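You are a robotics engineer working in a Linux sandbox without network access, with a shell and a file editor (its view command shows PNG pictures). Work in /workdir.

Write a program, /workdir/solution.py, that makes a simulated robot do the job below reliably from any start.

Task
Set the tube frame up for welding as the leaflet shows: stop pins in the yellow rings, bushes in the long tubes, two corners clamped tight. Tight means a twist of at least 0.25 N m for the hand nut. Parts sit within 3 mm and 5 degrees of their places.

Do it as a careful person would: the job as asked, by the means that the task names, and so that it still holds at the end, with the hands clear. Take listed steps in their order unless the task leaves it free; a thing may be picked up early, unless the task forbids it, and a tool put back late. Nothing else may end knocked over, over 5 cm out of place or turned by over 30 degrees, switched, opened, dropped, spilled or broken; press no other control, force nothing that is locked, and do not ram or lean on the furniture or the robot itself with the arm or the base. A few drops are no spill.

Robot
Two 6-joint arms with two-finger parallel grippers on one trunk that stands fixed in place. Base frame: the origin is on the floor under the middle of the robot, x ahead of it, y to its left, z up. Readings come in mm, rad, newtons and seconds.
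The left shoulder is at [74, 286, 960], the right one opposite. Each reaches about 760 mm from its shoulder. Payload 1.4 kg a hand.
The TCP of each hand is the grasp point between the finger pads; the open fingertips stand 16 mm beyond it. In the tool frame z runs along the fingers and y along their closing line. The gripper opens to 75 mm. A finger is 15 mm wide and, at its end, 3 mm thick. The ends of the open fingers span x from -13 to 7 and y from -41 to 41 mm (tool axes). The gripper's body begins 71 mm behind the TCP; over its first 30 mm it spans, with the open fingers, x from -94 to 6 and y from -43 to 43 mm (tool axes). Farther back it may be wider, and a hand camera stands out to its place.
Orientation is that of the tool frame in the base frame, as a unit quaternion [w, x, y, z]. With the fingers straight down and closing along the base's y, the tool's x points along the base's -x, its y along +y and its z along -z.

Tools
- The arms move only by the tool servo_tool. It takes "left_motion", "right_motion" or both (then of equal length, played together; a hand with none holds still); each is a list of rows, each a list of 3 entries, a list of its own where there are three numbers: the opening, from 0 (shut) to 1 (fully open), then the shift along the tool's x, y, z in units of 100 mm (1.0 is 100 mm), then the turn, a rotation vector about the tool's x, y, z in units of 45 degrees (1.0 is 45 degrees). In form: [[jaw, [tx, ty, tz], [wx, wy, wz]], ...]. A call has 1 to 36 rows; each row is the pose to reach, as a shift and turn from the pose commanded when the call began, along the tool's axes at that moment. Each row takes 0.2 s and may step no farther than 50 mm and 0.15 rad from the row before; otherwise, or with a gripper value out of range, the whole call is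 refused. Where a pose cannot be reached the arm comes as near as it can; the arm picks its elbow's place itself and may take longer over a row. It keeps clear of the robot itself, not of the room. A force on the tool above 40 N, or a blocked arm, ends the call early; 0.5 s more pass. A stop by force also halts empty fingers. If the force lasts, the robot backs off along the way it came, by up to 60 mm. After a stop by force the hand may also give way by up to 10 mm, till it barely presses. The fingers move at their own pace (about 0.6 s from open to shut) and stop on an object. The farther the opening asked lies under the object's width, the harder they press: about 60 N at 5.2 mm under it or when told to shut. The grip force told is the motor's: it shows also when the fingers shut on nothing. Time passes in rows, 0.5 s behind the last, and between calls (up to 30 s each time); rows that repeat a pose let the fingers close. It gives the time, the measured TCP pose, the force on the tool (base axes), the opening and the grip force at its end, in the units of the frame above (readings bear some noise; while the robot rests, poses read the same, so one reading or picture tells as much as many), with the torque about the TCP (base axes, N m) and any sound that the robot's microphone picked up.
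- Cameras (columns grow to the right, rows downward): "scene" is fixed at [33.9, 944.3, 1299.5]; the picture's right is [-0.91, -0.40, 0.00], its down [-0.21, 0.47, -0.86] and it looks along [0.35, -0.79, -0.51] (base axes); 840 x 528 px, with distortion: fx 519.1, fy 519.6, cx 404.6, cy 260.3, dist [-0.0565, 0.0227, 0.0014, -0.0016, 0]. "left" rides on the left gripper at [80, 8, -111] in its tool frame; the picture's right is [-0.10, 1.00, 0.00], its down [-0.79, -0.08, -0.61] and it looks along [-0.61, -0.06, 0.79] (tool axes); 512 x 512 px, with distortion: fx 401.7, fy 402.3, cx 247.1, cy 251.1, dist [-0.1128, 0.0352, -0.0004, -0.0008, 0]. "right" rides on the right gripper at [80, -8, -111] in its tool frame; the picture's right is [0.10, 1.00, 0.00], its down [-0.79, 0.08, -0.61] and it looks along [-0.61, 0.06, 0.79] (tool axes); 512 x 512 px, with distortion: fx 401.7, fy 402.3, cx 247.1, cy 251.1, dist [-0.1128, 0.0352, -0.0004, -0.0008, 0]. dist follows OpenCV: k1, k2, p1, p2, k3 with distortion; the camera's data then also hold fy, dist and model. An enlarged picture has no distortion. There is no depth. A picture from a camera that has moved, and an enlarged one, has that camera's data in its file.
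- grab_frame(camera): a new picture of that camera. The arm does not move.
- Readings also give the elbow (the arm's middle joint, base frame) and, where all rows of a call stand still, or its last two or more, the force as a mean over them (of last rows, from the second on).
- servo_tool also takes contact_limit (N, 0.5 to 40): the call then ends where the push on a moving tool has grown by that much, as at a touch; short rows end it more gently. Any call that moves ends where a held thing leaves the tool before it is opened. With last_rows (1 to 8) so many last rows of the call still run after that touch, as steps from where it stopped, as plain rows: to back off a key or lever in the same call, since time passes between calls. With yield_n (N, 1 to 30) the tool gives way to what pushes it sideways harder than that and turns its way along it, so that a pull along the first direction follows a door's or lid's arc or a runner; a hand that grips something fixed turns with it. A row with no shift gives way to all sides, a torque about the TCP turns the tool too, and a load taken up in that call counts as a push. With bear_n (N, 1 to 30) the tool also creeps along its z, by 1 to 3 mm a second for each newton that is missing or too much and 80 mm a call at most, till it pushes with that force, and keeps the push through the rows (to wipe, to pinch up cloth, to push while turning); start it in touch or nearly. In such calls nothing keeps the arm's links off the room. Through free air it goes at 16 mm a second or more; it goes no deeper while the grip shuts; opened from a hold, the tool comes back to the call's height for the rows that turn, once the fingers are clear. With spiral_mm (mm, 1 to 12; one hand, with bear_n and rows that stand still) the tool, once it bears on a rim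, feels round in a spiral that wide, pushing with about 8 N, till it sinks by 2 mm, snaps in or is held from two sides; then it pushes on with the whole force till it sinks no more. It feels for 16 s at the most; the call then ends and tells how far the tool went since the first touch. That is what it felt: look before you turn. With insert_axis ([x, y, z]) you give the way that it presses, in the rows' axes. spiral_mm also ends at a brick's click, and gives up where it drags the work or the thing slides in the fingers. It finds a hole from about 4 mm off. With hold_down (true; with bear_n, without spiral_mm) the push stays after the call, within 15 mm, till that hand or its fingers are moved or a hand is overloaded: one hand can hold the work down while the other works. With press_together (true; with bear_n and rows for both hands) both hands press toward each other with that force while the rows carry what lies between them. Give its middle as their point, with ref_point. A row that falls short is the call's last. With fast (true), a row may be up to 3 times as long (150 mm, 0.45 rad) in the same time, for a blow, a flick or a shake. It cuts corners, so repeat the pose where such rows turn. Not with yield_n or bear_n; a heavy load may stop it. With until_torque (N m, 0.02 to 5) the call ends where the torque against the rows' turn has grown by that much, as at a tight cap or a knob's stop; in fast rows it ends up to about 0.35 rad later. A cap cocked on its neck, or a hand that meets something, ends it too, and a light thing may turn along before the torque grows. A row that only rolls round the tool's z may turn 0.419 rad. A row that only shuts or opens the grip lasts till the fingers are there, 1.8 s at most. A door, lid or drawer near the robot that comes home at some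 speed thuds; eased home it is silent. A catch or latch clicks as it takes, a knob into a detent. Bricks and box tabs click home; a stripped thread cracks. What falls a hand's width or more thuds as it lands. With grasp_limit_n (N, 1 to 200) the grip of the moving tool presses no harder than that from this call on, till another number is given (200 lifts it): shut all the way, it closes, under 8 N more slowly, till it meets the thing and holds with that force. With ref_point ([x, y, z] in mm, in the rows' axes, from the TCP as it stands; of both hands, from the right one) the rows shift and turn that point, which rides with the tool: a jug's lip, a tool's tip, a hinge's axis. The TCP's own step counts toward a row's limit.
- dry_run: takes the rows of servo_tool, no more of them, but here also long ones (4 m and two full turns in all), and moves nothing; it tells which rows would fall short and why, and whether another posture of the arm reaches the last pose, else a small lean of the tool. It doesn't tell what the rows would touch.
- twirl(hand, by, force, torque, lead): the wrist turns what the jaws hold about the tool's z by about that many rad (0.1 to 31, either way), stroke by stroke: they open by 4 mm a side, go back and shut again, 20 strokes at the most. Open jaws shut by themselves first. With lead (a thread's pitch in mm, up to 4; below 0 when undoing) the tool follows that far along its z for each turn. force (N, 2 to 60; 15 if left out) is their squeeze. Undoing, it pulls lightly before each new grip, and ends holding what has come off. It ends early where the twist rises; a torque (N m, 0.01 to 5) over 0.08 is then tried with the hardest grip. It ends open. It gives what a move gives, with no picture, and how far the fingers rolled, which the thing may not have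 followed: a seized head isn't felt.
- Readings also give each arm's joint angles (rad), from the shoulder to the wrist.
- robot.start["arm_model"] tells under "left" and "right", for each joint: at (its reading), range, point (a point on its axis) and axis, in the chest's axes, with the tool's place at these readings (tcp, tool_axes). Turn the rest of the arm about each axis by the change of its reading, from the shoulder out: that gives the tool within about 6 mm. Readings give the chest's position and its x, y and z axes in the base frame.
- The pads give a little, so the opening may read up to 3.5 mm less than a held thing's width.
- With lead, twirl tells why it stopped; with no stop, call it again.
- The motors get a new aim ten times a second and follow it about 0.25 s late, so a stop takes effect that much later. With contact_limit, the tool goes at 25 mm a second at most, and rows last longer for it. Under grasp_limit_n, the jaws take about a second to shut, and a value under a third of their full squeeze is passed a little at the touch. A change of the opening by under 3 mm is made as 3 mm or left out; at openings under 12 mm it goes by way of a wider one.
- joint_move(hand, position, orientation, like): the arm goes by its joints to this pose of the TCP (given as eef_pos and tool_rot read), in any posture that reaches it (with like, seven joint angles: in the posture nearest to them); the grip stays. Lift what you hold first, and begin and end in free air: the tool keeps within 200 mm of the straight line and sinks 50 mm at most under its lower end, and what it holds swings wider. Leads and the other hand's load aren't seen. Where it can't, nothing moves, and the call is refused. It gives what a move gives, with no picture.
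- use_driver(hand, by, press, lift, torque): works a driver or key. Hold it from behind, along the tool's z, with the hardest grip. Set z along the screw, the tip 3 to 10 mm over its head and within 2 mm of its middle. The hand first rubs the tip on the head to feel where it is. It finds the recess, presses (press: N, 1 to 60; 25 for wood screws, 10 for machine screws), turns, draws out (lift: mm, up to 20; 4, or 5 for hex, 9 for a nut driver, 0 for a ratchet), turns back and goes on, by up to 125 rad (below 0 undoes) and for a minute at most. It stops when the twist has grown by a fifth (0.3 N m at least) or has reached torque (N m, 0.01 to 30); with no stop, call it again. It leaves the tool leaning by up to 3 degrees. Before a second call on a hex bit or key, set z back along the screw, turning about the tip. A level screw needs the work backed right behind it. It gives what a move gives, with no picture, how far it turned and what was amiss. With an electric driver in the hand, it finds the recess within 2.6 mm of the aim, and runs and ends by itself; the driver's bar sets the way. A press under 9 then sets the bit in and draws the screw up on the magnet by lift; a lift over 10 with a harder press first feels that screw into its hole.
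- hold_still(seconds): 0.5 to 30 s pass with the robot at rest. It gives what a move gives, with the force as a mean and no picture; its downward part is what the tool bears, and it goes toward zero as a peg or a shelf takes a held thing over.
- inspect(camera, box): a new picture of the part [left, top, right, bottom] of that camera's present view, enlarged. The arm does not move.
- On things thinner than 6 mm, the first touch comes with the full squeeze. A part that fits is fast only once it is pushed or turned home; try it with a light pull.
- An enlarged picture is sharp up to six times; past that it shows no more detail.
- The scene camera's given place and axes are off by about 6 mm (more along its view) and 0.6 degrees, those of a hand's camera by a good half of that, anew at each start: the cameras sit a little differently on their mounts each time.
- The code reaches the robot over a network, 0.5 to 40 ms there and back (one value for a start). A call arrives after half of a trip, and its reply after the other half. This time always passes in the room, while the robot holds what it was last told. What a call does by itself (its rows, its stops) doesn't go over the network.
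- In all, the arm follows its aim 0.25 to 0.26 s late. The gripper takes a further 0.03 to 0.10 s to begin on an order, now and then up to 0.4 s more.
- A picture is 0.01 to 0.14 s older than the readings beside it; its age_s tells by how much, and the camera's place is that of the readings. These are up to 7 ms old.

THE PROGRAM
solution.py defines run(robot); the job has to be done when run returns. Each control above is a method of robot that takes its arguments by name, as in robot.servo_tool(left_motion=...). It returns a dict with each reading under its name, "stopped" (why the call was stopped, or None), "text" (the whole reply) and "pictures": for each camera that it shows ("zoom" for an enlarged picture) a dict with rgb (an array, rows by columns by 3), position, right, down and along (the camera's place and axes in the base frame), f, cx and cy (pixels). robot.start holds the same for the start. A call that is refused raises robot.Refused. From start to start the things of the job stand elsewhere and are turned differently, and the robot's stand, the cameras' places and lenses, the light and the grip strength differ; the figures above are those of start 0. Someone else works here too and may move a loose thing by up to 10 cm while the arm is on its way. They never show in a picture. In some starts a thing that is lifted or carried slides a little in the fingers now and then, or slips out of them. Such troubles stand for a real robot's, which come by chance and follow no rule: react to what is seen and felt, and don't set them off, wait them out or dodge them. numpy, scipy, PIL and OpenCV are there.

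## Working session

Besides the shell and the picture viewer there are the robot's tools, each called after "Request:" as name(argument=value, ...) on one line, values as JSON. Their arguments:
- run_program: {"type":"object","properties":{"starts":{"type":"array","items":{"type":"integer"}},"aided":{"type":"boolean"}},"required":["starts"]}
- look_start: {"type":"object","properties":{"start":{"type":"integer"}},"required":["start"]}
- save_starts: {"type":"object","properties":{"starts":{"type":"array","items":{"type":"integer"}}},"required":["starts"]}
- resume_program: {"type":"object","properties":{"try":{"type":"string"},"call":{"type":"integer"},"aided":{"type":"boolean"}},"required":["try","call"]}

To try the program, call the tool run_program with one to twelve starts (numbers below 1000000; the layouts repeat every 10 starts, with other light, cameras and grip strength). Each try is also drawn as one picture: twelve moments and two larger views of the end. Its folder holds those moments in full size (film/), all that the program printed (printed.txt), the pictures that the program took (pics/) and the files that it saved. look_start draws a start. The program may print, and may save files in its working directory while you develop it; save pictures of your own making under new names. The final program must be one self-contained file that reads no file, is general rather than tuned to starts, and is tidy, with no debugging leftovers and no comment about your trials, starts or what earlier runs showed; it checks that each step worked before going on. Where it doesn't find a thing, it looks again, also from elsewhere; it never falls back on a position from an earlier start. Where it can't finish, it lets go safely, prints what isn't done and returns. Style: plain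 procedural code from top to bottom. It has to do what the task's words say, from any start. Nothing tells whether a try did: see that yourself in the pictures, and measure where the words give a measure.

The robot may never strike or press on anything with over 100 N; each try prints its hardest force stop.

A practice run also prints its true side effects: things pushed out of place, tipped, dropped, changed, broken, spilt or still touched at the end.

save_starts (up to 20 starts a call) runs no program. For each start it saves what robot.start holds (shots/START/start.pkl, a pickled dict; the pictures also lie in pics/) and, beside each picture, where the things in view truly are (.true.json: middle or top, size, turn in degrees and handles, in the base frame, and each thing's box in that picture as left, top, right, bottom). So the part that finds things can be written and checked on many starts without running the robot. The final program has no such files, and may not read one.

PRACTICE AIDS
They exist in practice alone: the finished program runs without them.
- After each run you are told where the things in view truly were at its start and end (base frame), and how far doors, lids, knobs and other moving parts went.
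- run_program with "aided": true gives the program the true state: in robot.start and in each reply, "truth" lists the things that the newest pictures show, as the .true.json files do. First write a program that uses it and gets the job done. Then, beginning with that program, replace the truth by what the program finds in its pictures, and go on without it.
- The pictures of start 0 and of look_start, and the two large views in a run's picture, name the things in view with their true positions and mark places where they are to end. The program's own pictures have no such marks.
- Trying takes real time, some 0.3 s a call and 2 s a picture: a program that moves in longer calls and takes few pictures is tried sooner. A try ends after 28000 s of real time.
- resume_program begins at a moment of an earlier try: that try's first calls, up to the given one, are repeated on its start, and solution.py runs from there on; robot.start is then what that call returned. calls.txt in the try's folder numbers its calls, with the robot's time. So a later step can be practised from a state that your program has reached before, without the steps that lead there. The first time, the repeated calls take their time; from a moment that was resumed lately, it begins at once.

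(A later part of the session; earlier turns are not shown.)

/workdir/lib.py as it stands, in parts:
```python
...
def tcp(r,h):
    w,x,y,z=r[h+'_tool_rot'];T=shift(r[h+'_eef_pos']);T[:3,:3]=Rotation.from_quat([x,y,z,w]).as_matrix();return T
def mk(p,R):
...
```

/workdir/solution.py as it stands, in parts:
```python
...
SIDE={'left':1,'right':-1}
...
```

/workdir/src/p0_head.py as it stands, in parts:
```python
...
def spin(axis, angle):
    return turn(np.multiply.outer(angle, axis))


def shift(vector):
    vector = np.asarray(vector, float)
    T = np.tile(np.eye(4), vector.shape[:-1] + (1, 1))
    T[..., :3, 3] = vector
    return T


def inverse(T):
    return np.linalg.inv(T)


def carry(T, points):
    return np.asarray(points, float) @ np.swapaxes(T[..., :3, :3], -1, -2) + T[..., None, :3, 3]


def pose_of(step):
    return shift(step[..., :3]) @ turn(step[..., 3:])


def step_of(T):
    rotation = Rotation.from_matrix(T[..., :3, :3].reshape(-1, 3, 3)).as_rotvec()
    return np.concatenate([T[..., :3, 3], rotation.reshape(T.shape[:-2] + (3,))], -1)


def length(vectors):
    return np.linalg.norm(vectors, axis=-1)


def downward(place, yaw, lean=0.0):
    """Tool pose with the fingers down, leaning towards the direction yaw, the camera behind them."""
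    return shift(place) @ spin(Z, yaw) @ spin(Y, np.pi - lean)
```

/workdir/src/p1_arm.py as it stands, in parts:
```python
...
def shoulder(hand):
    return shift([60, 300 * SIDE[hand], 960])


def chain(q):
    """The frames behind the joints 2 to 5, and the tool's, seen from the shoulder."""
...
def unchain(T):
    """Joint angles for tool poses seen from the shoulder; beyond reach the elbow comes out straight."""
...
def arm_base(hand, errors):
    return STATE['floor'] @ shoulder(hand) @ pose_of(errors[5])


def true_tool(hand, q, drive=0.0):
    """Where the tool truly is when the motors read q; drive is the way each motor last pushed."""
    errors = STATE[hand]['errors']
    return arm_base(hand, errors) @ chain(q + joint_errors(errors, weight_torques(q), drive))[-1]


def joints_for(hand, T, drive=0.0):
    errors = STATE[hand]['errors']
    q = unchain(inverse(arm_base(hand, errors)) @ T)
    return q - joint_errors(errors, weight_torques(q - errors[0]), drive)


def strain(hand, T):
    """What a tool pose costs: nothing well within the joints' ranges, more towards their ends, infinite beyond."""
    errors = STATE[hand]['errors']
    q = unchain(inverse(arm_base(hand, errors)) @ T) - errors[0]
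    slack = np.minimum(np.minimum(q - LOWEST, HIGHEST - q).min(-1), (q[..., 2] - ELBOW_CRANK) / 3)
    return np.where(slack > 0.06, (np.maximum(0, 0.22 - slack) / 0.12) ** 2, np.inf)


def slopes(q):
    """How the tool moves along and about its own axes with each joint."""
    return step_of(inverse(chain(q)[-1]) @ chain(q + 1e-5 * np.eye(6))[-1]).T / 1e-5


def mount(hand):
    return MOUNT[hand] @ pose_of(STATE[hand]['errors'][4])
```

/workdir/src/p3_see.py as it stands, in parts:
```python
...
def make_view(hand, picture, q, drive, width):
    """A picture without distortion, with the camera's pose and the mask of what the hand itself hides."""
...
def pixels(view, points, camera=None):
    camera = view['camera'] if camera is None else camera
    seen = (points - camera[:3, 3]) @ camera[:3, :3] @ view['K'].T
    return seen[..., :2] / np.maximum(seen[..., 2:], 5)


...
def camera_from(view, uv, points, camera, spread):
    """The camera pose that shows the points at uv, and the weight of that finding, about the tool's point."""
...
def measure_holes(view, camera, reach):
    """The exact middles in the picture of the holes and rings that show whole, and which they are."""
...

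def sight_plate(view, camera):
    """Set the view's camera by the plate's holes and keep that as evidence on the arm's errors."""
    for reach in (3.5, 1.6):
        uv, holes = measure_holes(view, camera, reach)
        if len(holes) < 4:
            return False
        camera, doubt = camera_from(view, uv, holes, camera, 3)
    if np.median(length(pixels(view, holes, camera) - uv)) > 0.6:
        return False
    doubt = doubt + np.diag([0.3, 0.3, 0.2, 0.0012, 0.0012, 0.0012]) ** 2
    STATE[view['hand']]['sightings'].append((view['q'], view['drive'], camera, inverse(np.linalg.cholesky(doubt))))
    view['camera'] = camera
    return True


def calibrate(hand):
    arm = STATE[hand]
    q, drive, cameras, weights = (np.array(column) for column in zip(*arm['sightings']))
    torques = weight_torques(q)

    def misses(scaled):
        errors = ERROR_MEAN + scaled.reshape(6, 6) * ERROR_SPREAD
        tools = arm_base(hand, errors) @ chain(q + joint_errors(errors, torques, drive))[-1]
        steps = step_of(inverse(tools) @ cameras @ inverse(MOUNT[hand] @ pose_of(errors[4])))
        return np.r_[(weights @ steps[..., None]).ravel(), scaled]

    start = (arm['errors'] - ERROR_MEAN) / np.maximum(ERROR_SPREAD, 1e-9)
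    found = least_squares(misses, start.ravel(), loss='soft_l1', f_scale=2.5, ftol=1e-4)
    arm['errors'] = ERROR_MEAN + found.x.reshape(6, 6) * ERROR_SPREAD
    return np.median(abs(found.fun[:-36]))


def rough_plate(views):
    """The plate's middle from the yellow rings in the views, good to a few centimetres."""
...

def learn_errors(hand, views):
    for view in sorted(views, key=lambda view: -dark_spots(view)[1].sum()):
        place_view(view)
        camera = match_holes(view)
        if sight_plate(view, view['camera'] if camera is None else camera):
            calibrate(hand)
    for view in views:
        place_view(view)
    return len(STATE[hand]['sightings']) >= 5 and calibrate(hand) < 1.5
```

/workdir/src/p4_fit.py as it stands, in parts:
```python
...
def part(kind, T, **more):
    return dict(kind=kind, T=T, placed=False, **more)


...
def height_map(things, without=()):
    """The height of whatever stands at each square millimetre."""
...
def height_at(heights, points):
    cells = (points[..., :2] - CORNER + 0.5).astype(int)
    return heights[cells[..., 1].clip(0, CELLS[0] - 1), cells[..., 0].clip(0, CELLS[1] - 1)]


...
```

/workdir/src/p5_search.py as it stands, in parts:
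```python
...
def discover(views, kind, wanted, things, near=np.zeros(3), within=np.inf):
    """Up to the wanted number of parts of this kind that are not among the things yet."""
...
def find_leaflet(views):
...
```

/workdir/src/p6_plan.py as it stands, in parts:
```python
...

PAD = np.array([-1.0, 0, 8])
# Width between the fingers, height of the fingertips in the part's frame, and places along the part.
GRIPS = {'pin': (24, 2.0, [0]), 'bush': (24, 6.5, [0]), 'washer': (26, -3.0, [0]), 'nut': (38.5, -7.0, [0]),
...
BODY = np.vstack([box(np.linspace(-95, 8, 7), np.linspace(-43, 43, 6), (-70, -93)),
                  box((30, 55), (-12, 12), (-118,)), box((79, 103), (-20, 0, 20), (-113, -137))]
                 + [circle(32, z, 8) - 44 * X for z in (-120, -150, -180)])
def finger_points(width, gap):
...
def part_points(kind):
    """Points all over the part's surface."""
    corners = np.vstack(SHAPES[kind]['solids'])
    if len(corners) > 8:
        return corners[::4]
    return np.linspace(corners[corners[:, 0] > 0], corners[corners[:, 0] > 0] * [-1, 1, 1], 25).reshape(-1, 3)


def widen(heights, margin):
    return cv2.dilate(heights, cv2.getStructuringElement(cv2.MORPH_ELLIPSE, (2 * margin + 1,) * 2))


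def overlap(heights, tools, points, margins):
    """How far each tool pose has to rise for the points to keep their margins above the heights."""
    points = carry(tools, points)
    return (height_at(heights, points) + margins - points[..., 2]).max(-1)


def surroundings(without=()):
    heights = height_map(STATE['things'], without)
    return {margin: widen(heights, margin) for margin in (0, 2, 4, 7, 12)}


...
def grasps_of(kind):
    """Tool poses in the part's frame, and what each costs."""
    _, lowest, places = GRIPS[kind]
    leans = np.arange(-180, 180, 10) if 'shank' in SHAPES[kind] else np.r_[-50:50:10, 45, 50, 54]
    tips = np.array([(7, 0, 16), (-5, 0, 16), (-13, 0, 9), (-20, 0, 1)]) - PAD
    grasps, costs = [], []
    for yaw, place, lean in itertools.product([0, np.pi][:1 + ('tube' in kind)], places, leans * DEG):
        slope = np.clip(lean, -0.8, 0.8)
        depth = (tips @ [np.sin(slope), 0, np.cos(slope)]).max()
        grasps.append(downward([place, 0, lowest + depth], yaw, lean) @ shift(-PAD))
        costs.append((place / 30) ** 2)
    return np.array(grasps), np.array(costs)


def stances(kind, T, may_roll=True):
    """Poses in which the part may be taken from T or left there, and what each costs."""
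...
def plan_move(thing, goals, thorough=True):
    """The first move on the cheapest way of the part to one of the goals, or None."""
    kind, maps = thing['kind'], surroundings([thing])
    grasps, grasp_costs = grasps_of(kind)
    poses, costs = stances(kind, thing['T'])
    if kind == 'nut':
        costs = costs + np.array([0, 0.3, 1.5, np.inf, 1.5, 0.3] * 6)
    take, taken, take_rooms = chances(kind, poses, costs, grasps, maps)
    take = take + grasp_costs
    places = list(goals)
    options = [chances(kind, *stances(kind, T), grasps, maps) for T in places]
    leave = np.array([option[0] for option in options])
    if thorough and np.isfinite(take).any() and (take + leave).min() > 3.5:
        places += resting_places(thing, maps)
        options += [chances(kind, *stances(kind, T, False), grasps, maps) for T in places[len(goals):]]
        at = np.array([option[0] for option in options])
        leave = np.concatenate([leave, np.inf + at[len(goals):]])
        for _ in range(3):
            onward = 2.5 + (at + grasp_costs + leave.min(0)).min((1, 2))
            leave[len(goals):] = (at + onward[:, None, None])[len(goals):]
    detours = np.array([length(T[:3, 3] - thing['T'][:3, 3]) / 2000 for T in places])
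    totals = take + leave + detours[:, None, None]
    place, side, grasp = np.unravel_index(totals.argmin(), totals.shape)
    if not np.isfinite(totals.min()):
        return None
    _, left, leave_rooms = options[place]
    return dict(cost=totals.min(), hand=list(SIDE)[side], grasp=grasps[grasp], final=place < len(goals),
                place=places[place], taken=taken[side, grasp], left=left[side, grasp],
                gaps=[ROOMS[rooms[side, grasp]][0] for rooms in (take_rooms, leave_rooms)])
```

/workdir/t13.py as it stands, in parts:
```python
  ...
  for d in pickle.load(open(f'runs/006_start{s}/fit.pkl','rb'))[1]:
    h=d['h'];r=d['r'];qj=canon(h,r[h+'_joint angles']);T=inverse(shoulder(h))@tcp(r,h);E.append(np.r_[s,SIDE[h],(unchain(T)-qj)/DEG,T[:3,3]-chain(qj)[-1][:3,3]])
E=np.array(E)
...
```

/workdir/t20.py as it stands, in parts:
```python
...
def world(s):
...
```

View /tmp/m.png

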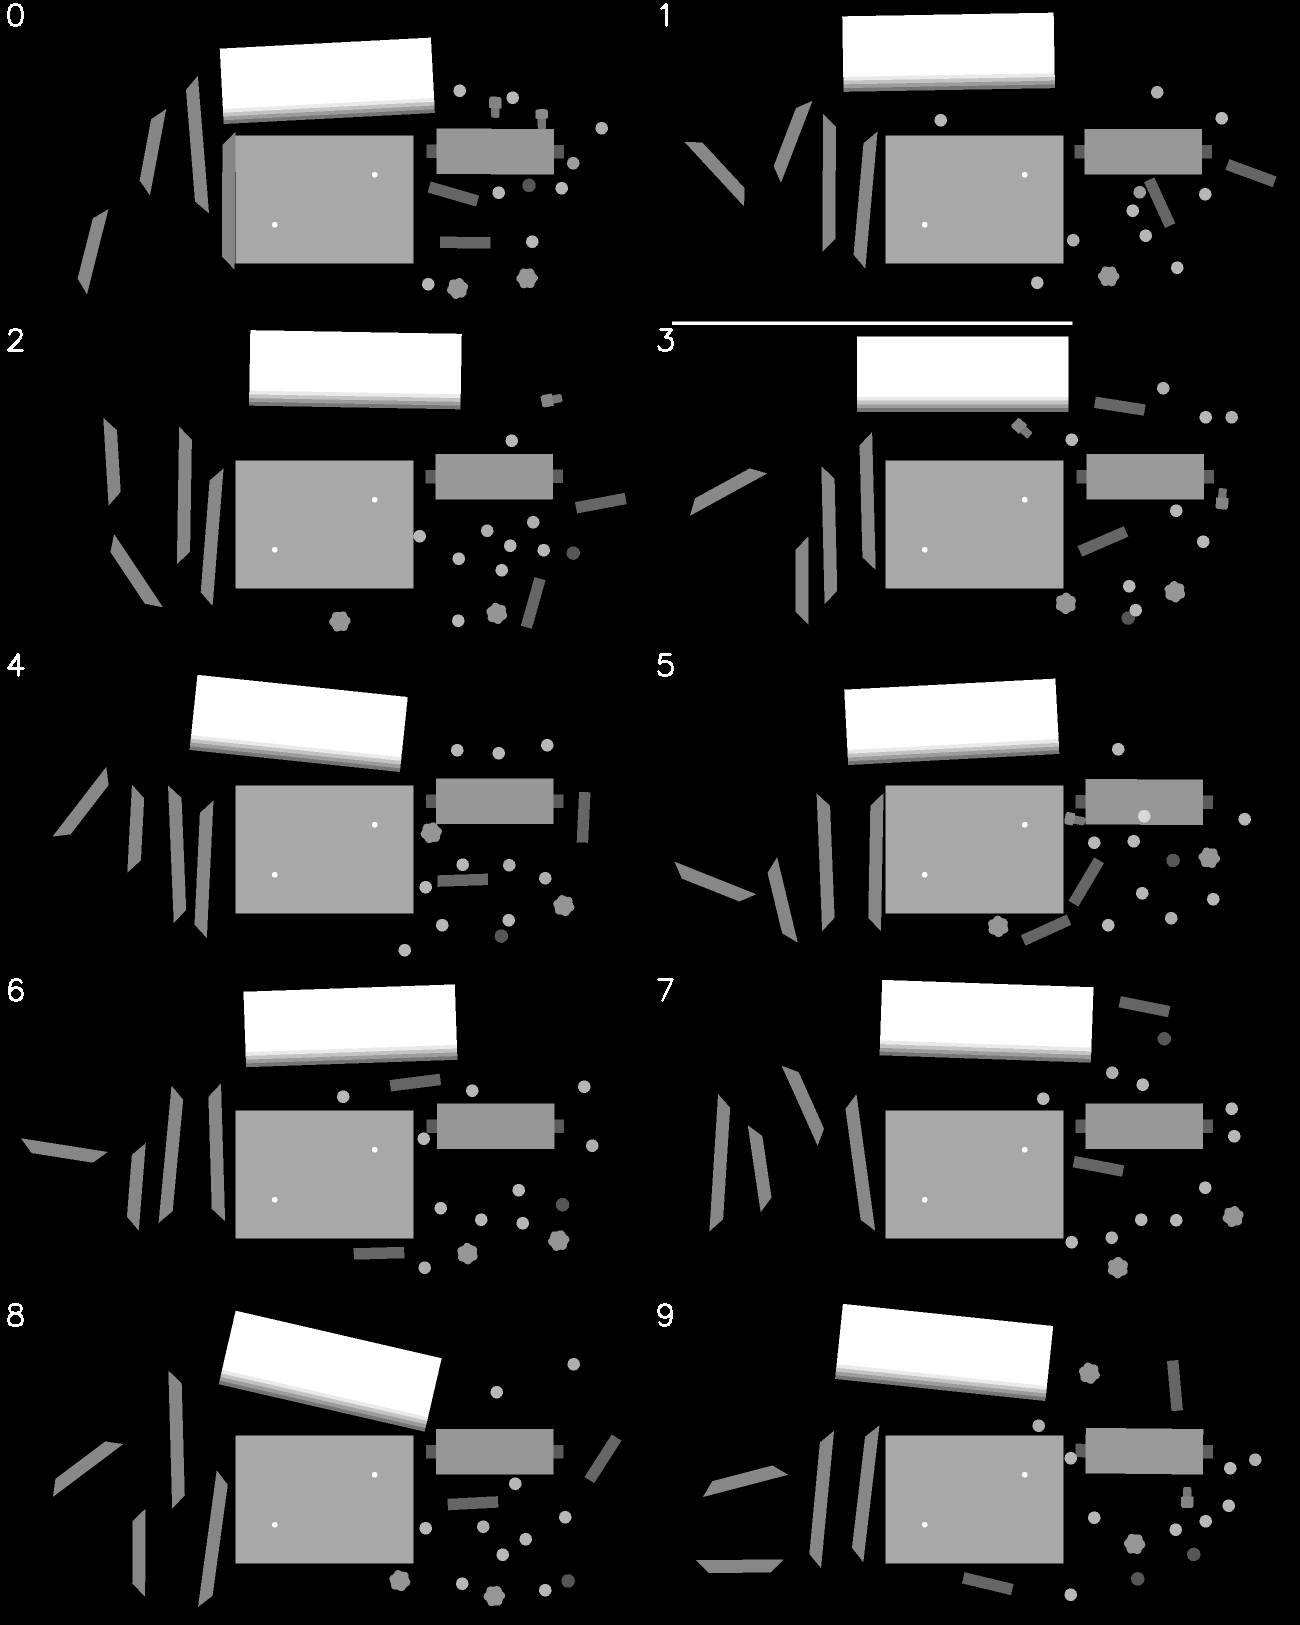

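```bash
cd /workdir; cat > t21.py <<'E'
from t20 import *
cases=[(0,218,-270),(0,185,-341),(0,160,-434),(0,258,-474),(2,250,-454),(3,192,-95),(3,273,-377),(3,237,-290),(3,215,-514),(4,209,-445),(4,199,-265),(5,60,-201),(6,184,-181),(7,336,-339),(7,269,-378),(8,271,-498),(9,253,-229),(9,148,-128),(9,224,-398)]
for s,x,y in cases:
    th=world(s);t=min(th,key=lambda t:length(t['T'][:2,3]-[x,y]))
    if length(t['T'][:2,3]-[x,y])>15: t=part('washer',shift([x,y,-31.5]));th.append(t)
    k=t['kind'];maps=surroundings([t]);_,lowest,places=GRIPS[k];tips=np.array([(7,0,16),(-5,0,16),(-13,0,9),(-20,0,1)])-PAD
    G=[];L=[]
    for place,lean in itertools.product(places,np.arange(-180,180,2.) if 'shank' in SHAPES[k] else np.arange(-60,61,2.)):
        sl=np.clip(lean*DEG,-.8,.8);G.append(downward([place,0,lowest+(tips@[np.sin(sl),0,np.cos(sl)]).max()],0,lean*DEG)@shift(-PAD));L.append(lean)
    P,c=stances(k,t['T']);T=(P[:,None]@np.array(G)).reshape(-1,4,4);T=T[(T[:,2,2]<-.3)&(abs(T[:,2,1])<.55)]
    e=STATE['right']['errors'];B=arm_base('right',e);q=unchain(inverse(B)@T)-e[0];ok=(q[:,2]>ELBOW_CRANK+.18)&(q>LOWEST+.05).all(1)&(q<HIGHEST-.05).all(1)
    r=length((inverse(B)@t['T'])[:2,3]);print(s,k,(x,y),'r=%d'%r,'up' if t['T'][2,2]>.9 else 'lying',ok.sum(),end=' ')
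    if not ok.any(): print();continue
    T,q=T[ok],q[ok];of=overlap(maps[2],T,finger_points(GRIPS[k][0],3),0);cam=BODY[:,0]>20;ob=overlap(maps[7],T,BODY[~cam],0);oc=overlap(maps[4],T,BODY[cam],0)
    i=np.argmin(np.maximum(np.maximum(of+1,ob+4),oc+4).clip(-3)-np.minimum(q[:,2]-ELBOW_CRANK,.5));print('lean %d roll %d bend %.2f  finger %.0f body %.0f cam %.0f'%(np.degrees(np.arccos(-T[i,2,2])),np.degrees(np.arcsin(T[i,2,1])),q[i,2]-ELBOW_CRANK,of[i],ob[i],oc[i]))
E
python3 t21.py
```

```text
0 pin (218, -270) r=663 up 127 lean 45 roll 0 bend 0.52  finger -23 body -51 cam -13
0 pin (185, -341) r=620 lying 127 lean 37 roll 0 bend 0.52  finger -1 body -37 cam -21
0 bush (160, -434) r=593 lying 141 lean 30 roll 0 bend 0.43  finger -3 body -46 cam -46
0 washer (258, -474) r=694 up 23 lean 58 roll 0 bend 0.31  finger -2 body -47 cam 11
2 pin (250, -454) r=712 lying 0 
3 pin (192, -95) r=670 lying 76 lean 46 roll -10 bend 0.19  finger 2 body -16 cam 1
3 bush (273, -377) r=677 up 102 lean 48 roll 0 bend 0.41  finger -26 body -81 cam -9
3 bar (237, -290) r=650 up 141 lean 52 roll -23 bend 0.51  finger 0 body -36 cam -4
3 bush (215, -514) r=629 up 197 lean 38 roll 0 bend 0.55  finger -26 body -83 cam -48
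4 pin (209, -445) r=674 up 110 lean 48 roll 0 bend 0.48  finger -23 body -49 cam -7
4 pin (199, -265) r=663 up 128 lean 45 roll 0 bend 0.51  finger -23 body -51 cam -30
5 bush (60, -201) r=478 lying 287 lean 43 roll 0 bend 1.40  finger 25 body -24 cam 20
6 bar (184, -181) r=648 up 55 lean 37 roll -24 bend 0.33  finger 0 body -27 cam -57
7 bar (336, -339) r=677 up 0 
7 washer (269, -378) r=634 up 116 lean 52 roll 0 bend 0.79  finger -2 body -27 cam -5
8 bush (271, -498) r=679 up 95 lean 52 roll 0 bend 0.55  finger -26 body -78 cam -19
9 nut (253, -229) r=716 up 4 lean 57 roll 0 bend 0.19  finger -8 body -53 cam 36
9 bush (148, -128) r=640 up 168 lean 44 roll 0 bend 0.59  finger -11 body -51 cam -16
9 bar (224, -398) r=682 up 284 lean 46 roll 0 bend 0.66  finger -2 body -30 cam -9
```

```bash
cd /workdir; python3 - <<'E'
s=open('src/p6_plan.py').read()
s=s.replace('''PAD = np.array([-1.0, 0, 8])
''','')
s=s.replace('''    leans = np.arange(-180, 180, 10) if 'shank' in SHAPES[kind] else np.r_[-50:50:10, 45, 50, 54]
    tips = np.array([(7, 0, 16), (-5, 0, 16), (-13, 0, 9), (-20, 0, 1)]) - PAD
''','''    leans = np.r_[-180:-55:10, -50:35:10, 35:57:3, 60:180:10, -45]
    leans = leans if 'shank' in SHAPES[kind] else leans[abs(leans) < 60]
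    pad = np.array([-2 if kind == 'nut' else 0, 0, 10])
    tips = np.array([(7, 0, 16), (-5, 0, 16), (-13, 0, 9), (-20, 0, 1)]) - pad
''').replace('shift(-PAD)','shift(-pad)').replace("leans = np.r_[-180:-55:10, -50:35:10, 35:57:3, 60:180:10, -45]","leans = np.r_[-180:-145:10, -145:-30:5, -30:35:10, 35:57:3, 60:125:10, 125:150:5, 150:180:10]")
s=s.replace("np.array([0, 0.3, 1.5, np.inf, 1.5, 0.3] * 6)","np.array([0, 1.5, np.inf, np.inf, np.inf, 1.5] * 6)")
s=s.replace("    poses, costs = stances(kind, thing['T'])\n","    poses, costs = stances(kind, thing['T'], False)\n")
open('src/p6_plan.py','w').write(s)
s=open('src/p3_see.py').read()
a=s.index('def sight_plate');b=s.index('def calibrate')
s=s[:a]+'''def sight_plate(view, camera, spread):
    """Set the view's camera by the plate's holes. Gives that as evidence on the arm's errors, or None."""
    guess = camera
    for reach in (3.5, 1.6):
        uv, holes = measure_holes(view, camera, reach)
        if len(holes) < 3:
            return None
        camera, doubt = camera_from(view, uv, holes, guess, 3)
    if np.median(length(pixels(view, holes, camera) - uv)) > 0.6:
        return None
    view['camera'] = camera_from(view, uv, holes, guess, spread)[0]
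    doubt = doubt + np.diag([0.3, 0.3, 0.2, 0.0012, 0.0012, 0.0012]) ** 2
    return view['q'], view['drive'], camera, inverse(np.linalg.cholesky(doubt))


'''+s[b:]
s=s.replace('''        if sight_plate(view, view['camera'] if camera is None else camera):
            calibrate(hand)
''','''        sighting = None if camera is None and not sightings else sight_plate(
            view, view['camera'] if camera is None else camera, 3)
        if sighting:
            sightings.append(sighting)
            calibrate(hand)
''').replace('''def learn_errors(hand, views):
''','''def learn_errors(hand, views):
    sightings = STATE[hand]['sightings']
''').replace("return len(STATE[hand]['sightings']) >= 5","return len(sightings) >= 5")
open('src/p3_see.py','w').write(s)
E
cat > src/p7_move.py <<'E'


# ---------------------------------------------------------------- moving the arms

def note(reply):
    """Keep the readings, with those of the joints and of the tool merged into one set of joint angles."""
    for hand in SIDE:
        q = np.array(reply[hand + '_joint angles'])[[0, 1, 3, 4, 5, 6]]
        if hand == 'left':
            q = q * [-1, 1, 1, 1, -1, -1] + [0, 0, 0, 0, np.pi, 0]
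        tool = shift(reply[hand + '_eef_pos'])
        tool[:3, :3] = Rotation.from_quat(np.roll(reply[hand + '_tool_rot'], -1)).as_matrix()
        noise = np.array([0.2, 0.2, 0.2, 0.001, 0.001, 0.001]) / 0.0007
        miss, effect = step_of(inverse(shoulder(hand) @ chain(q)[-1]) @ tool) / noise, slopes(q) / noise[:, None]
        STATE[hand].update(read=q + np.linalg.solve(effect.T @ effect + np.eye(6), effect.T @ miss),
                           width=reply[hand + '_width'], torque=np.array(reply[hand + '_ft_torque']))


def drive(hand):
    return np.tanh((STATE[hand]['command'] - STATE[hand]['read']) / 0.003)


def tool_now(hand):
    return true_tool(hand, STATE[hand]['read'], drive(hand))


def jump(hand, q):
    """Go to q by the joints. After a stop this also makes the arm's command known again."""
    T = shoulder(hand) @ chain(q)[-1]
    note(STATE['robot'].joint_move(hand=hand, position=T[:3, 3].tolist(),
                                   orientation=np.roll(Rotation.from_matrix(T[:3, :3]).as_quat(), 1).tolist()))
    STATE[hand].update(command=q, lost=False)


def play(hand, commands, **limits):
    """Send one row for each set of joint angles. A stop is an error unless limits asked for one."""
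    arm = STATE[hand]
    steps = step_of(inverse(chain(arm['command'])[-1]) @ chain(commands)[-1])
    rows = [[arm['jaw'] / 75, (step[:3] / 100).tolist(), (step[3:] / (45 * DEG)).tolist()] for step in steps]
    reply = STATE['robot'].servo_tool(**{hand + '_motion': rows}, **limits)
    note(reply)
    log_move(hand, commands, reply)  # DBG
    arm['command'] = commands[-1]
    if reply['stopped']:
        arm.update(command=arm['read'], lost=True)
        if not limits:
            raise RuntimeError(f"the {hand} arm stopped: {reply['stopped']}")
    return reply['stopped']


def set_jaw(hand, opening):
    STATE[hand]['jaw'] = min(opening, 75)
    play(hand, np.array([STATE[hand]['command']] * 2))


def steer(hand, path, pace=1.0, **limits):
    """Make the motors follow the path, starting and ending gently. The command leads them by their friction."""
    arm = STATE[hand]
    last, lead, commands = arm['read'], arm['command'] - arm['read'], [arm['command']]
    for q in path:
        moved = abs(q - last) > 0.25 * DEG
        lead, last = np.where(moved, np.sign(q - last) * FRICTION_LAG, lead), np.where(moved, q, last)
        commands.append(q + lead)
    commands = np.clip(commands, np.maximum(LOWEST + 0.01, [-9, -9, ELBOW_CRANK + 0.1, -9, -9, -9]), HIGHEST - 0.01)
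    tools = chain(commands)[-1]
    steps = step_of(inverse(tools[:-1]) @ tools[1:])
    efforts = np.max([length(steps[:, :3]) / 44, length(steps[:, 3:]) / 0.135,
                      abs(np.diff(commands, axis=0)).max(1) / 0.16], 0)
    ends = np.r_[0, np.cumsum(efforts / pace + 1e-9)]
    pieces = int(ends[-1] / min(30, 19 / pace)) + 1
    count = int(ends[-1] / pieces) + 5
    speeds = np.minimum(1, np.minimum(np.arange(1, count + 1) / 3, np.arange(count, 0, -1) / 4))
    for piece in range(pieces):
        at = (piece + np.cumsum(speeds) / speeds.sum()) * ends[-1] / pieces
        if play(hand, np.stack([np.interp(at, ends, column) for column in commands.T], 1), **limits):
            return False
    return True


def line(start, end):
    step = step_of(inverse(start) @ end)
    return start @ pose_of(np.linspace(0, 1, int(length(step * [1, 1, 1, 100, 100, 100])) + 3)[1:, None] * step)


def glide(hand, stations, pace=0.25, point=10 * Z, **limits):
    """Move straight through the stations. A joint with next to no way to go would stick, so it is left where it
    is and the others make up for it at the given point of the tool."""
    arm, stations = STATE[hand], [tool_now(hand), *stations]
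    poses = np.concatenate([line(start, end) for start, end in zip(stations, stations[1:])])
    path = joints_for(hand, poses, drive(hand))
    moving = abs(path - arm['read']).max(0) > 0.7 * DEG
    if not moving.any():
        return True
    way = np.where(moving, np.sign(path[-1] - arm['read']), drive(hand))
    path = np.where(moving, path, arm['read'])
    weights = np.array([1, 1, 1, 30, 30, 30])
    for q, pose in zip(path, poses):
        miss = step_of(inverse(true_tool(hand, q, way) @ shift(point)) @ pose @ shift(point)) * weights
        effect = slopes(q)[:, moving]
        effect[:3] += np.cross(effect[3:].T, point).T
        effect *= weights[:, None]
        q[moving] += np.linalg.solve(effect.T @ effect + 400 * np.eye(moving.sum()), effect.T @ miss)
    return steer(hand, path, pace, **limits)


def rise(hand, height):
    glide(hand, [shift(height * Z) @ tool_now(hand)], 0.4)
    if STATE[hand]['lost']:
        jump(hand, STATE[hand]['read'])


def hand_points(hand):
    """Points on the hand and on what it holds, in the tool's frame."""
    arm, held = STATE[hand], STATE[hand]['held']
    points = [BODY, finger_points(max(arm['width'], arm['jaw']), 0)]
    return np.vstack(points + ([carry(arm['grip'], part_points(held['kind']))] if held else []))


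def travel(hand, goal, jaw=None):
    """Go to the joint angles in an arch over everything, once the other arm is out of the way."""
    arm, other = STATE[hand], STATE[[name for name in SIDE if name != hand][0]]
    if not other['parked']:
        park(other['name'])
    arm['jaw'] = arm['jaw'] if jaw is None else min(jaw, 75)
    heights, points = widen(height_map(STATE['things'], [arm['held']]), 18), hand_points(hand)
    share = np.linspace(0, 1, 61)[:, None]
    tools = true_tool(hand, arm['read'] + share * (goal - arm['read']))
    inward = (arm_base(hand, arm['errors'])[:3, 3] - tools[:, :3, 3]) * [1, 1, 0]
    routes = []
    for pull in (0, 40, 90, 150):
        pulled = shift(inward / length(inward)[:, None] * pull * np.sin(np.pi * share)) @ tools
        lift = overlap(heights, pulled, points, 15).clip(0)
        lift = np.minimum(np.maximum.accumulate(lift), np.maximum.accumulate(lift[::-1])[::-1])
        way = np.r_[0, np.cumsum(length(np.diff(pulled[:, :3, 3], axis=0)))]
        lift = np.maximum(0, (lift - 0.8 * np.maximum(0, abs(way - way[:, None]) - 10)).max(1))
        over = shift(lift[:, None] * Z) @ pulled
        path = joints_for(hand, np.concatenate([line(tools[0], over[0]), over, line(over[-1], tools[-1])]))
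        reached = true_tool(hand, joints_for(hand, over).clip(LOWEST + 0.02, HIGHEST - 0.02))
        routes.append((lift.max() + 0.5 * pull + 20 * overlap(heights, reached, points, 10).clip(0).max(), path))
    path = min(routes, key=lambda route: route[0])[1]
    arm['parked'] = False
    steer(hand, path + np.linspace(0, 1, len(path))[:, None] * (goal - path[-1]), 0.7 if arm['held'] else 1.0)
    if abs(arm['command'] - arm['read']).max() > 2.5 * DEG:
        jump(hand, goal)


def polar(hand, degrees, radius, height, tilt):
    """Joint angles for a hand that points outward from its shoulder, turned by the degrees to its own side."""
    return unchain(spin(Z, degrees * DEG * SIDE[hand]) @ downward([radius, 0, height - 960], 0, tilt * DEG))


def park(hand):
    travel(hand, polar(hand, 55, 270, 1000, 3))
    STATE[hand]['parked'] = True
E
cat > src/p8_look.py <<'E'


# ---------------------------------------------------------------- looking about

PARTS = {'long tube': 2, 'short tube': 2, 'bar': 2, 'nut': 2, 'bush': 2, 'washer': 2, 'pin': 8}


def snap(hand):
    arm = STATE[hand]
    picture = STATE['robot'].grab_frame(camera=hand)['pictures'][hand]
    view = make_view(hand, picture, arm['read'], drive(hand), arm['width'])
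    log_view(view)  # DBG
    return view


def look(hand):
    """A new view, set right by the plate where that shows. With an empty hand it also refines the arm's errors."""
    view = snap(hand)
    before = view['camera']  # DBG
    sighting = sight_plate(view, view['camera'], 0.7)
    if sighting: say('sight', step_of(mount(hand) @ inverse(before) @ view['camera'] @ inverse(mount(hand))) / [1, 1, 1, DEG, DEG, DEG])  # DBG
    if sighting and not STATE[hand]['held']:
        STATE[hand]['sightings'].append(sighting)
        calibrate(hand)
    return view


def lookouts(hand, clearance):
    """Many tool poses from which the hand may take a picture."""
    low, high = [-1.5, 170, -170, -0.6, -0.5, -1.7], [1.5, 680, 130, 1.0, 0.5, 1.7]
    bearing, radius, height, pitch, side, roll = np.random.default_rng(0).uniform(low, high, (9000, 6)).T
    tools = arm_base(hand, STATE[hand]['errors']) @ spin(Z, bearing) @ shift(np.c_[radius, 0 * radius, height]) \
        @ spin(Y, np.pi - pitch) @ spin(X, side) @ spin(Z, roll)
    places = carry(inverse(STATE['floor']), tools[:, :3, 3])
    apart = length(places[:, :2] + [-60, 300 * SIDE[hand]])
    tools = tools[(strain(hand, tools) < 0.1) & (places[:, 0] > 230) & (apart > 340)]
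    heights = widen(height_map(STATE['things']), 30)
    return tools[overlap(heights, tools, np.vstack([BODY, finger_points(0, 0)[::4]]), clearance) < 0]


def visibility(hand, tools, spots, heights, sharp):
    """From 0 to 1, how well the camera at each tool pose shows each spot; nearer than sharp is no better."""
    cameras = (tools @ mount(hand)).astype(np.float32)
    seen = carry(inverse(cameras), spots)
    across, down = (seen[..., k] / np.maximum(seen[..., 2], 1) for k in (0, 1))
    inside = (abs(across) < 0.56) & (down > -0.56) & (down < np.minimum(0.4, abs(across) * 1.2 - 0.22))
    rays = (cameras[:, None, :3, 3] - spots) / length(seen)[..., None]
    for distance in (22, 35, 55, 85, 130, 190):
        inside &= height_at(heights, spots + distance * rays) < spots[:, 2] + distance * rays[..., 2]
    return inside * np.clip(rays[..., 2] / 0.5 - 0.6, 0, 1) * np.minimum(1, sharp / length(seen)) ** 2


def look_over(spots, count, sharp=330, hands=tuple(SIDE), without=()):
    """Take views that together show the spots best, unlike the views taken lately for the same end."""
    heights = height_map(STATE['things'], without)
    poses = {hand: lookouts(hand, 30) for hand in hands}
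    worth = np.vstack([visibility(hand, some, spots, heights, sharp) for hand in hands
                       for some in np.array_split(poses[hand], 20)])
    options = [(hand, T) for hand in hands for T in poses[hand]]
    eyes = np.array([(T @ mount(hand))[:3, 3] for hand, T in options])
    ease = np.array([0.8 if STATE[hand]['parked'] and count < 4 else 1.0 for hand, _ in options])
    need, chosen = np.ones(len(spots)), []
    for _ in range(count):
        fresh = np.clip(length(eyes[:, None] - STATE['eyes'][-count - 3:]).min(1) / 90, 0.3, 1)
        best = np.argmax(worth @ need * ease * fresh)
        need *= 1 - 0.7 * worth[best]
        STATE['eyes'].append(eyes[best])
        chosen.append((options[best][0], joints_for(*options[best])))
    views = []
    for hand, q in sorted(chosen, key=lambda one: (STATE[one[0]]['parked'], one[0], -one[1][0] * SIDE[one[0]])):
        travel(hand, q, 0)
        views.append(look(hand))
    return views


def find_plate():
    """Find the plate and each arm's errors against it."""
    for hand in SIDE:
        jump(hand, polar(hand, 55, 270, 1000, 3))
    views = []
    for hand in SIDE:
        for pose in ((-15, 380, 1060, 28), (-48, 380, 1060, 28), (-35, 280, 1010, 3)):
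            travel(hand, polar(hand, *pose), 0)
            views.append(snap(hand))
    middle = rough_plate(views)
    if middle is None:
        raise RuntimeError('the plate was not found')
    STATE['floor'] = shift(-middle) @ STATE['floor']
    STATE['things'] = [part('leaflet', shift([130, y, TABLE])) for y in (-120, 120)]
    for hand in list(SIDE)[::-1]:
        tools = lookouts(hand, 55)
        worth = visibility(hand, tools, GRID, height_map([]), 260).sum(1)
        q = joints_for(hand, tools[worth > 0.45 * worth.max()])
        own = [view for view in views if view['hand'] == hand]
        for _ in range(3):
            chosen = [view['q'] for view in own]
            for _ in range(7):
                chosen.append(q[length(q[:, None] - chosen).min(1).argmax()])
            for pose in sorted(chosen[len(own):], key=lambda pose: pose[5]):
                travel(hand, pose, 0)
                own.append(snap(hand))
            STATE[hand].update(errors=ERROR_MEAN.copy(), sightings=[])
            if learn_errors(hand, own):
                break
        else:
            raise RuntimeError(f'the {hand} camera could not measure the plate')
        say(hand, len(STATE[hand]['sightings']), calibrate(hand), STATE[hand]['errors'][0] / DEG, STATE[hand]['errors'][4, :3])  # DBG
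        views = [view for view in views if view['hand'] != hand] + own
    STATE['things'] = find_leaflet(views) or STATE['things']
    return views


def table_spots(step):
    spots = box(np.arange(-220, 360, step), np.arange(-590, 591, step), (TABLE + 12,))
    return spots[height_at(height_map(STATE['things']), spots) == TABLE]


def take_stock():
    views = find_plate()
    views += look_over(table_spots(36), 18)
    STATE['views'] = views  # DBG
    things = STATE['things']
    for kind, count in {'rack': 1, **PARTS}.items():
        things += discover(views, kind, count, things)
    places = [thing['T'][:2, 3] for thing in things] + list(GRID[:, :2])
    STATE['table'] = cv2.convexHull(np.float32(places))
E
cat > src/p9_job.py <<'E'


def run(robot):
    STATE.clear()
    STATE.update(robot=robot, floor=shift([0, 0, -770]), things=[], eyes=[np.zeros(3)])
    for hand in SIDE:
        STATE[hand] = dict(name=hand, errors=ERROR_MEAN.copy(), sightings=[], jaw=75, held=None, parked=True)
    note(robot.start)
    take_stock()
    checkpoint('stock')  # DBG
E
cat > dbg.py <<'E'


# ---- development only
import pickle, time, os, traceback
np.set_printoptions(precision=2, suppress=True, linewidth=200)
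LOG = dict(moves=[], views=[], calls=0, t=0, pics=0)
def say(*a):
    with open('log.txt', 'a') as f: print('[%d %.0fs]' % (LOG['calls'], LOG['t']), *[round(float(x), 2) if isinstance(x, (float, np.floating)) else x for x in a], file=f)
def log_move(hand, commands, reply):
    a = STATE[hand]
    LOG['moves'].append(dict(hand=hand, call=LOG['calls'], before=a['command'], commands=commands, read=a['read'], held=a['held'] and a['held']['kind'], force=reply[hand + '_wrist_force'], torque=reply[hand + '_ft_torque'], width=a['width'], jaw=a['jaw'], stopped=reply['stopped'], t=reply['t']))
    if reply['stopped'] or 'short' in reply['text'] or 'heard' in reply['text'] or 'sound' in reply['text']: say('REPLY', ' | '.join(l for l in reply['text'].split('\n') if not l.startswith(('left_', 'right_', 'chest', 't:')))[:400])
def log_view(view):
    view['call'] = LOG['calls']; LOG['views'].append(view)
def light(view):
    return {k: v for k, v in view.items() if k not in ('rgb', 'frame', 'free')}
def checkpoint(tag):
    S = {k: v for k, v in STATE.items() if k not in ('robot', 'views')}
    pickle.dump(S, open('state_%04d.pkl' % LOG['calls'], 'wb')); say('checkpoint', tag)
    flush()
def flush():
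    pickle.dump(dict(moves=LOG['moves'], views=[light(v) for v in LOG['views']]), open('log.pkl', 'wb'))
class Counted:
    def __init__(self, robot): self.r = robot; self.start = robot.start; self.Refused = robot.Refused
    def __getattr__(self, name):
        def call(**k):
            r = getattr(self.r, name)(**k); LOG['calls'] += 1; LOG['t'] = r.get('t', LOG['t']); LOG['last'] = r
            return r
        return call
_run = run
def run(robot):
    try: _run(Counted(robot))
    except Exception: say(traceback.format_exc()); print(traceback.format_exc()[-600:])
    checkpoint('end')
E
cat > build.py <<'E'
import sys,glob
s=''.join(open(f).read() for f in sorted(glob.glob('/workdir/src/p*.py')))
if sys.argv[1:]==['final']: s=''.join(l for l in s.splitlines(True) if not l.rstrip().endswith('# DBG'))
else:
    s+=open('/workdir/dbg.py').read()
    for f in sys.argv[1:]: s+=open(f).read()
open('/workdir/solution.py','w').write(s);compile(s,'solution.py','exec');print(len(s.splitlines()),'lines')
E
cat > fake.py <<'E'
# kinematic stand-in for smoke tests: no pictures
from lib import *
import builtins
def say(*a): print(*a)
class Fake:
    Refused=ValueError
    def __init__(s): s.q={h:polar(h,55,270,1000,3) for h in SIDE};s.w={h:75 for h in SIDE};s.t=0;s.n=0
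    def reply(s):
        r=dict(t=s.t,stopped=None,text='')
        for h in SIDE:
            q=s.q[h];T=shoulder(h)@chain(q)[-1];q=(q-[0,0,0,0,np.pi,0])*[-1,1,1,1,-1,-1] if h=='left' else q
            r.update({h+'_joint angles':np.insert(q,2,0),h+'_eef_pos':T[:3,3],h+'_tool_rot':np.roll(Rotation.from_matrix(T[:3,:3]).as_quat(),1),h+'_width':s.w[h],h+'_ft_torque':[0,0,0],h+'_wrist_force':[0,0,0]})
        return r
    def servo_tool(s,**k):
        h='left' if 'left_motion' in k else 'right';rows=k[h+'_motion'];assert 1<=len(rows)<=36,len(rows)
        P=pose_of(np.array([[0]*6]+[np.r_[np.array(r[1])*100,np.array(r[2])*45*DEG] for r in rows]));d=step_of(inverse(P[:-1])@P[1:])
        assert length(d[:,:3]).max()<50 and length(d[:,3:]).max()<.15
        s.q[h]=unchain(chain(s.q[h])[-1]@P[-1]);s.w[h]=rows[-1][0]*75;s.t+=.2*len(rows)+.5;s.n+=1;return s.reply()
E
cat > t22.py <<'E'
import lib
from t20 import *
from fake import Fake
lib.log_move=lambda *a:None;lib.say=print;lib.look=lambda h:(h,STATE[h]['read'])
th=world(0);R=Fake();STATE.update(robot=R,eyes=[np.zeros(3)],things=th[:1])
for h in SIDE: STATE[h].update(name=h,jaw=75,held=None,parked=True,command=R.q[h])
note(R.reply());t0=time.time();S=table_spots(36);V=look_over(S,18);print(time.time()-t0,R.t,R.n,len(lookouts('left',30)))
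H=height_map(STATE['things']);cov=0
for h,q in V:
    T=true_tool(h,q);print(h,q/DEG,(T@mount(h))[:3,3]);cov=cov+visibility(h,T[None],S,H,330)[0]
for x in sorted(set(S[:,0]))[::-1]: print(''.join('%2d'%min(9,round(2*cov[(S[:,0]==x)&(S[:,1]==y)][0])) if ((S[:,0]==x)&(S[:,1]==y)).any() else ' .' for y in sorted(set(S[:,1]))[::-1]))
E
python3 t22.py
```

```text
3.5679523944854736 68.6 20 2340
left [46.56 24.61 90.94 63.48 86.75 66.97] [-276.47  522.85  250.13]
left [ 25.4   41.98  67.1   65.79 116.15 -80.97] [ 28.32 258.38 283.56]
left [22.62 36.85 62.72 62.55 97.88 19.25] [-102.23  370.42  251.21]
left [18.46 42.39 54.8  76.29 79.46 61.63] [-72.92 440.36 297.34]
left [ 10.87   9.96 110.49  61.66  67.44  33.62] [-238.2   323.62  280.95]
left [ 7.26 31.73 65.34 63.5  75.05 81.5 ] [-13.02 385.01 346.76]
left [ 3.18 23.   69.46 76.44 58.   73.08] [-78.56 348.52 418.77]
left [-15.11  -9.   115.81  59.56  53.17  64.  ] [-202.86  268.39  375.22]
left [-22.12  10.66 108.01  62.75  96.22 -20.44] [-260.82   85.27  255.95]
right [-28.24 -13.81 132.33  51.08  58.93  45.97] [-266.93 -375.04  287.83]
right [-21.62  19.66  98.52  74.09  92.3  -69.51] [-208.26 -620.07  258.13]
right [  1.31  40.34  71.44  44.17 111.61 -88.01] [  39.19 -525.92  282.08]
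right [ 3.26 38.64 66.83 61.11 85.7  74.67] [  -2.17 -254.09  261.06]
right [  6.39  37.22  77.48  67.1  119.56 -57.24] [ -62.7  -477.28  278.94]
right [15.56 13.61 99.52 72.15 93.08 45.12] [-226.28 -254.86  271.82]
right [ 19.1   54.2   46.66  75.1  116.43 -17.23] [ -55.88 -329.68  233.48]
right [ 20.57  40.09  62.1   52.76 107.68 -88.13] [  60.23 -358.14  317.76]
right [47.06 22.22 92.63 68.05 84.75 61.06] [-307.27  -96.04  260.18]
 0 1 1 2 2 2 1 1 1 2 1 0 0 0 0 0 0 0 0 0 0 1 1 1 1 1 2 2 2 2 1 1 1
 1 1 2 2 2 2 2 2 2 1 1 0 0 0 0 0 0 0 0 0 . . 1 1 2 2 3 3 2 2 2 2 1
 1 1 3 3 3 3 2 2 2 2 . . . . . . . . . . . . 1 3 2 3 2 4 4 3 2 2 1
 1 1 4 5 5 4 4 4 4 3 . . . . . . . . . . . . 3 3 3 3 2 3 2 3 3 2 2
 1 4 4 6 6 5 4 4 3 3 . . . . . . . . . . . . 1 4 3 3 3 3 2 2 4 4 3
 1 3 4 7 7 5 6 5 4 3 . . . . . . . . . . . . 1 4 4 4 5 2 3 5 5 4 3
 3 4 4 6 6 6 5 4 4 4 4 0 0 0 0 0 0 0 0 0 0 2 5 7 4 4 4 2 4 6 5 4 3
 3 4 5 6 6 4 4 6 4 5 3 . . . . . . . . . . 2 5 5 7 6 6 4 5 5 5 4 4
 3 5 6 6 7 4 4 4 6 6 3 . . . . . . . . . . 4 5 5 8 7 5 7 5 4 6 4 4
 2 3 4 5 6 4 4 6 5 6 5 . . . . . . . . . . 2 3 6 8 5 7 5 5 4 5 4 3
 2 2 4 5 7 6 6 5 5 6 6 . . . . . . . . . . 3 3 2 5 5 4 3 4 4 5 5 5
 2 4 2 5 6 6 8 8 6 5 6 . . . . . . . . . . 2 2 2 4 2 4 3 2 3 5 5 3
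 3 4 2 3 6 6 6 6 7 2 3 . . . . . . . . . . 2 2 3 6 6 4 5 3 3 5 5 3
 3 3 3 3 4 6 8 4 5 5 6 . . . . . . . . . . 2 3 3 3 4 4 4 5 5 5 3 3
 3 4 3 3 6 6 6 6 6 3 5 3 2 2 2 4 4 4 4 0 0 2 4 4 3 4 4 4 4 3 5 4 2
 2 2 4 5 5 5 5 5 3 3 3 3 3 2 2 4 4 4 4 2 2 2 2 2 3 5 5 6 6 5 5 4 3
 2 2 2 2 4 5 5 3 3 1 0 2 2 2 2 4 4 4 4 2 2 2 3 3 1 1 5 6 6 4 4 4 1
```

```bash
cd /workdir; sed -i 's/(TABLE + 12,))/(TABLE + 24,))/' src/p8_look.py; python3 build.py
```

```text
1181 lines
```

Request:
run_program(starts=[1,0])

```text
start 1: the program ran to its end; ended at 156 s after 83 calls; force stops 0; side effects: none; picture: runs/009_start1/film.png
truly, at the start (base frame, mm): stop pin middle [541.0, -132.0, 760.0], turned -175.0 degrees; stop pin middle [216.0, -325.0, 760.0], turned -23.0 degrees; stop pin middle [246.0, -605.0, 760.0], turned -60.0 degrees; stop pin middle [360.0, -516.0, 760.0], turned 117.0 degrees; stop pin middle [393.0, -661.0, 760.0], turned -72.0 degrees; stop pin middle [545.0, -694.0, 760.0], turned -104.0 degrees; stop pin middle [310.0, -542.0, 760.0], turned -137.0 degrees; stop pin middle [397.0, -530.0, 752.0], turned 111.0 degrees; long tube middle [414.0, 91.0, 752.0], turned 180.0 degrees; long tube middle [380.0, 20.0, 752.0], turned -5.0 degrees; short tube middle [440.0, 313.0, 752.0], turned -137.0 degrees; short tube middle [500.0, 167.0, 752.0], turned -21.0 degrees; bronze bush middle [597.0, -565.0, 759.0], turned -21.0 degrees; clamp bar middle [435.0, -753.0, 747.0], turned -110.0 degrees; thick washer middle [337.0, -719.0, 744.0], turned -161.0 degrees; bronze bush middle [301.0, -397.0, 759.0], turned -28.0 degrees
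truly, at the end (base frame, mm): stop pin middle [541.0, -132.0, 760.0], turned -175.0 degrees; stop pin middle [216.0, -325.0, 760.0], turned -23.0 degrees; stop pin middle [246.0, -605.0, 760.0], turned -60.0 degrees; stop pin middle [360.0, -516.0, 760.0], turned 117.0 degrees; stop pin middle [393.0, -661.0, 760.0], turned -72.0 degrees; stop pin middle [545.0, -694.0, 760.0], turned -104.0 degrees; stop pin middle [310.0, -542.0, 760.0], turned -137.0 degrees; stop pin middle [397.0, -530.0, 752.0], turned 111.0 degrees; long tube middle [414.0, 91.0, 752.0], turned 180.0 degrees; long tube middle [380.0, 20.0, 752.0], turned -5.0 degrees; short tube middle [440.0, 313.0, 752.0], turned -137.0 degrees; short tube middle [500.0, 167.0, 752.0], turned -21.0 degrees; bronze bush middle [597.0, -565.0, 759.0], turned -21.0 degrees; clamp bar middle [435.0, -753.0, 747.0], turned -110.0 degrees; thick washer middle [337.0, -719.0, 744.0], turned -161.0 degrees; bronze bush middle [301.0, -397.0, 759.0], turned -28.0 degrees

start 0: the program ran to its end; ended at 171 s after 86 calls; force stops 0; side effects: none; picture: runs/009_start0/film.png
truly, at the start (base frame, mm): stop pin middle [313.0, -107.0, 760.0], turned 51.0 degrees; stop pin middle [700.0, -170.0, 760.0], turned -135.0 degrees; stop pin middle [505.0, -374.0, 760.0], turned 91.0 degrees; stop pin middle [496.0, -248.0, 760.0], turned -127.0 degrees; stop pin middle [686.0, -276.0, 760.0], turned -146.0 degrees; stop pin middle [398.0, -315.0, 760.0], turned 119.0 degrees; stop pin middle [555.0, -397.0, 752.0], turned -180.0 degrees; stop pin middle [667.0, -241.0, 752.0], turned 90.0 degrees; long tube middle [477.0, 293.0, 752.0], turned 0.0 degrees; long tube middle [587.0,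 356.0, 752.0], turned 5.0 degrees; short tube middle [377.0, 566.0, 752.0], turned -14.0 degrees; short tube middle [575.0, 445.0, 752.0], turned -11.0 degrees; bronze bush middle [625.0, -454.0, 759.0], turned 106.0 degrees; clamp bar middle [490.0, -158.0, 747.0], turned -106.0 degrees; thick washer middle [740.0, -374.0, 744.0], turned -96.0 degrees; bronze bush middle [642.0, -334.0, 751.0], turned 84.0 degrees
truly, at the end (base frame, mm): stop pin middle [313.0, -107.0, 760.0], turned 51.0 degrees; stop pin middle [700.0, -170.0, 760.0], turned -135.0 degrees; stop pin middle [505.0, -374.0, 760.0], turned 91.0 degrees; stop pin middle [496.0, -248.0, 760.0], turned -127.0 degrees; stop pin middle [686.0, -276.0, 760.0], turned -146.0 degrees; stop pin middle [398.0, -315.0, 760.0], turned 119.0 degrees; stop pin middle [555.0, -397.0, 752.0], turned -180.0 degrees; stop pin middle [667.0, -241.0, 752.0], turned 90.0 degrees; long tube middle [477.0, 293.0, 752.0], turned 0.0 degrees; long tube middle [587.0, 356.0, 752.0], turned 5.0 degrees; short tube middle [377.0, 566.0, 752.0], turned -14.0 degrees; short tube middle [575.0, 445.0, 752.0], turned -11.0 degrees; bronze bush middle [625.0, -454.0, 759.0], turned 106.0 degrees; clamp bar middle [490.0, -158.0, 747.0], turned -106.0 degrees; thick washer middle [740.0, -374.0, 744.0], turned -96.0 degrees; bronze bush middle [642.0, -334.0, 751.0], turned 84.0 degrees
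```

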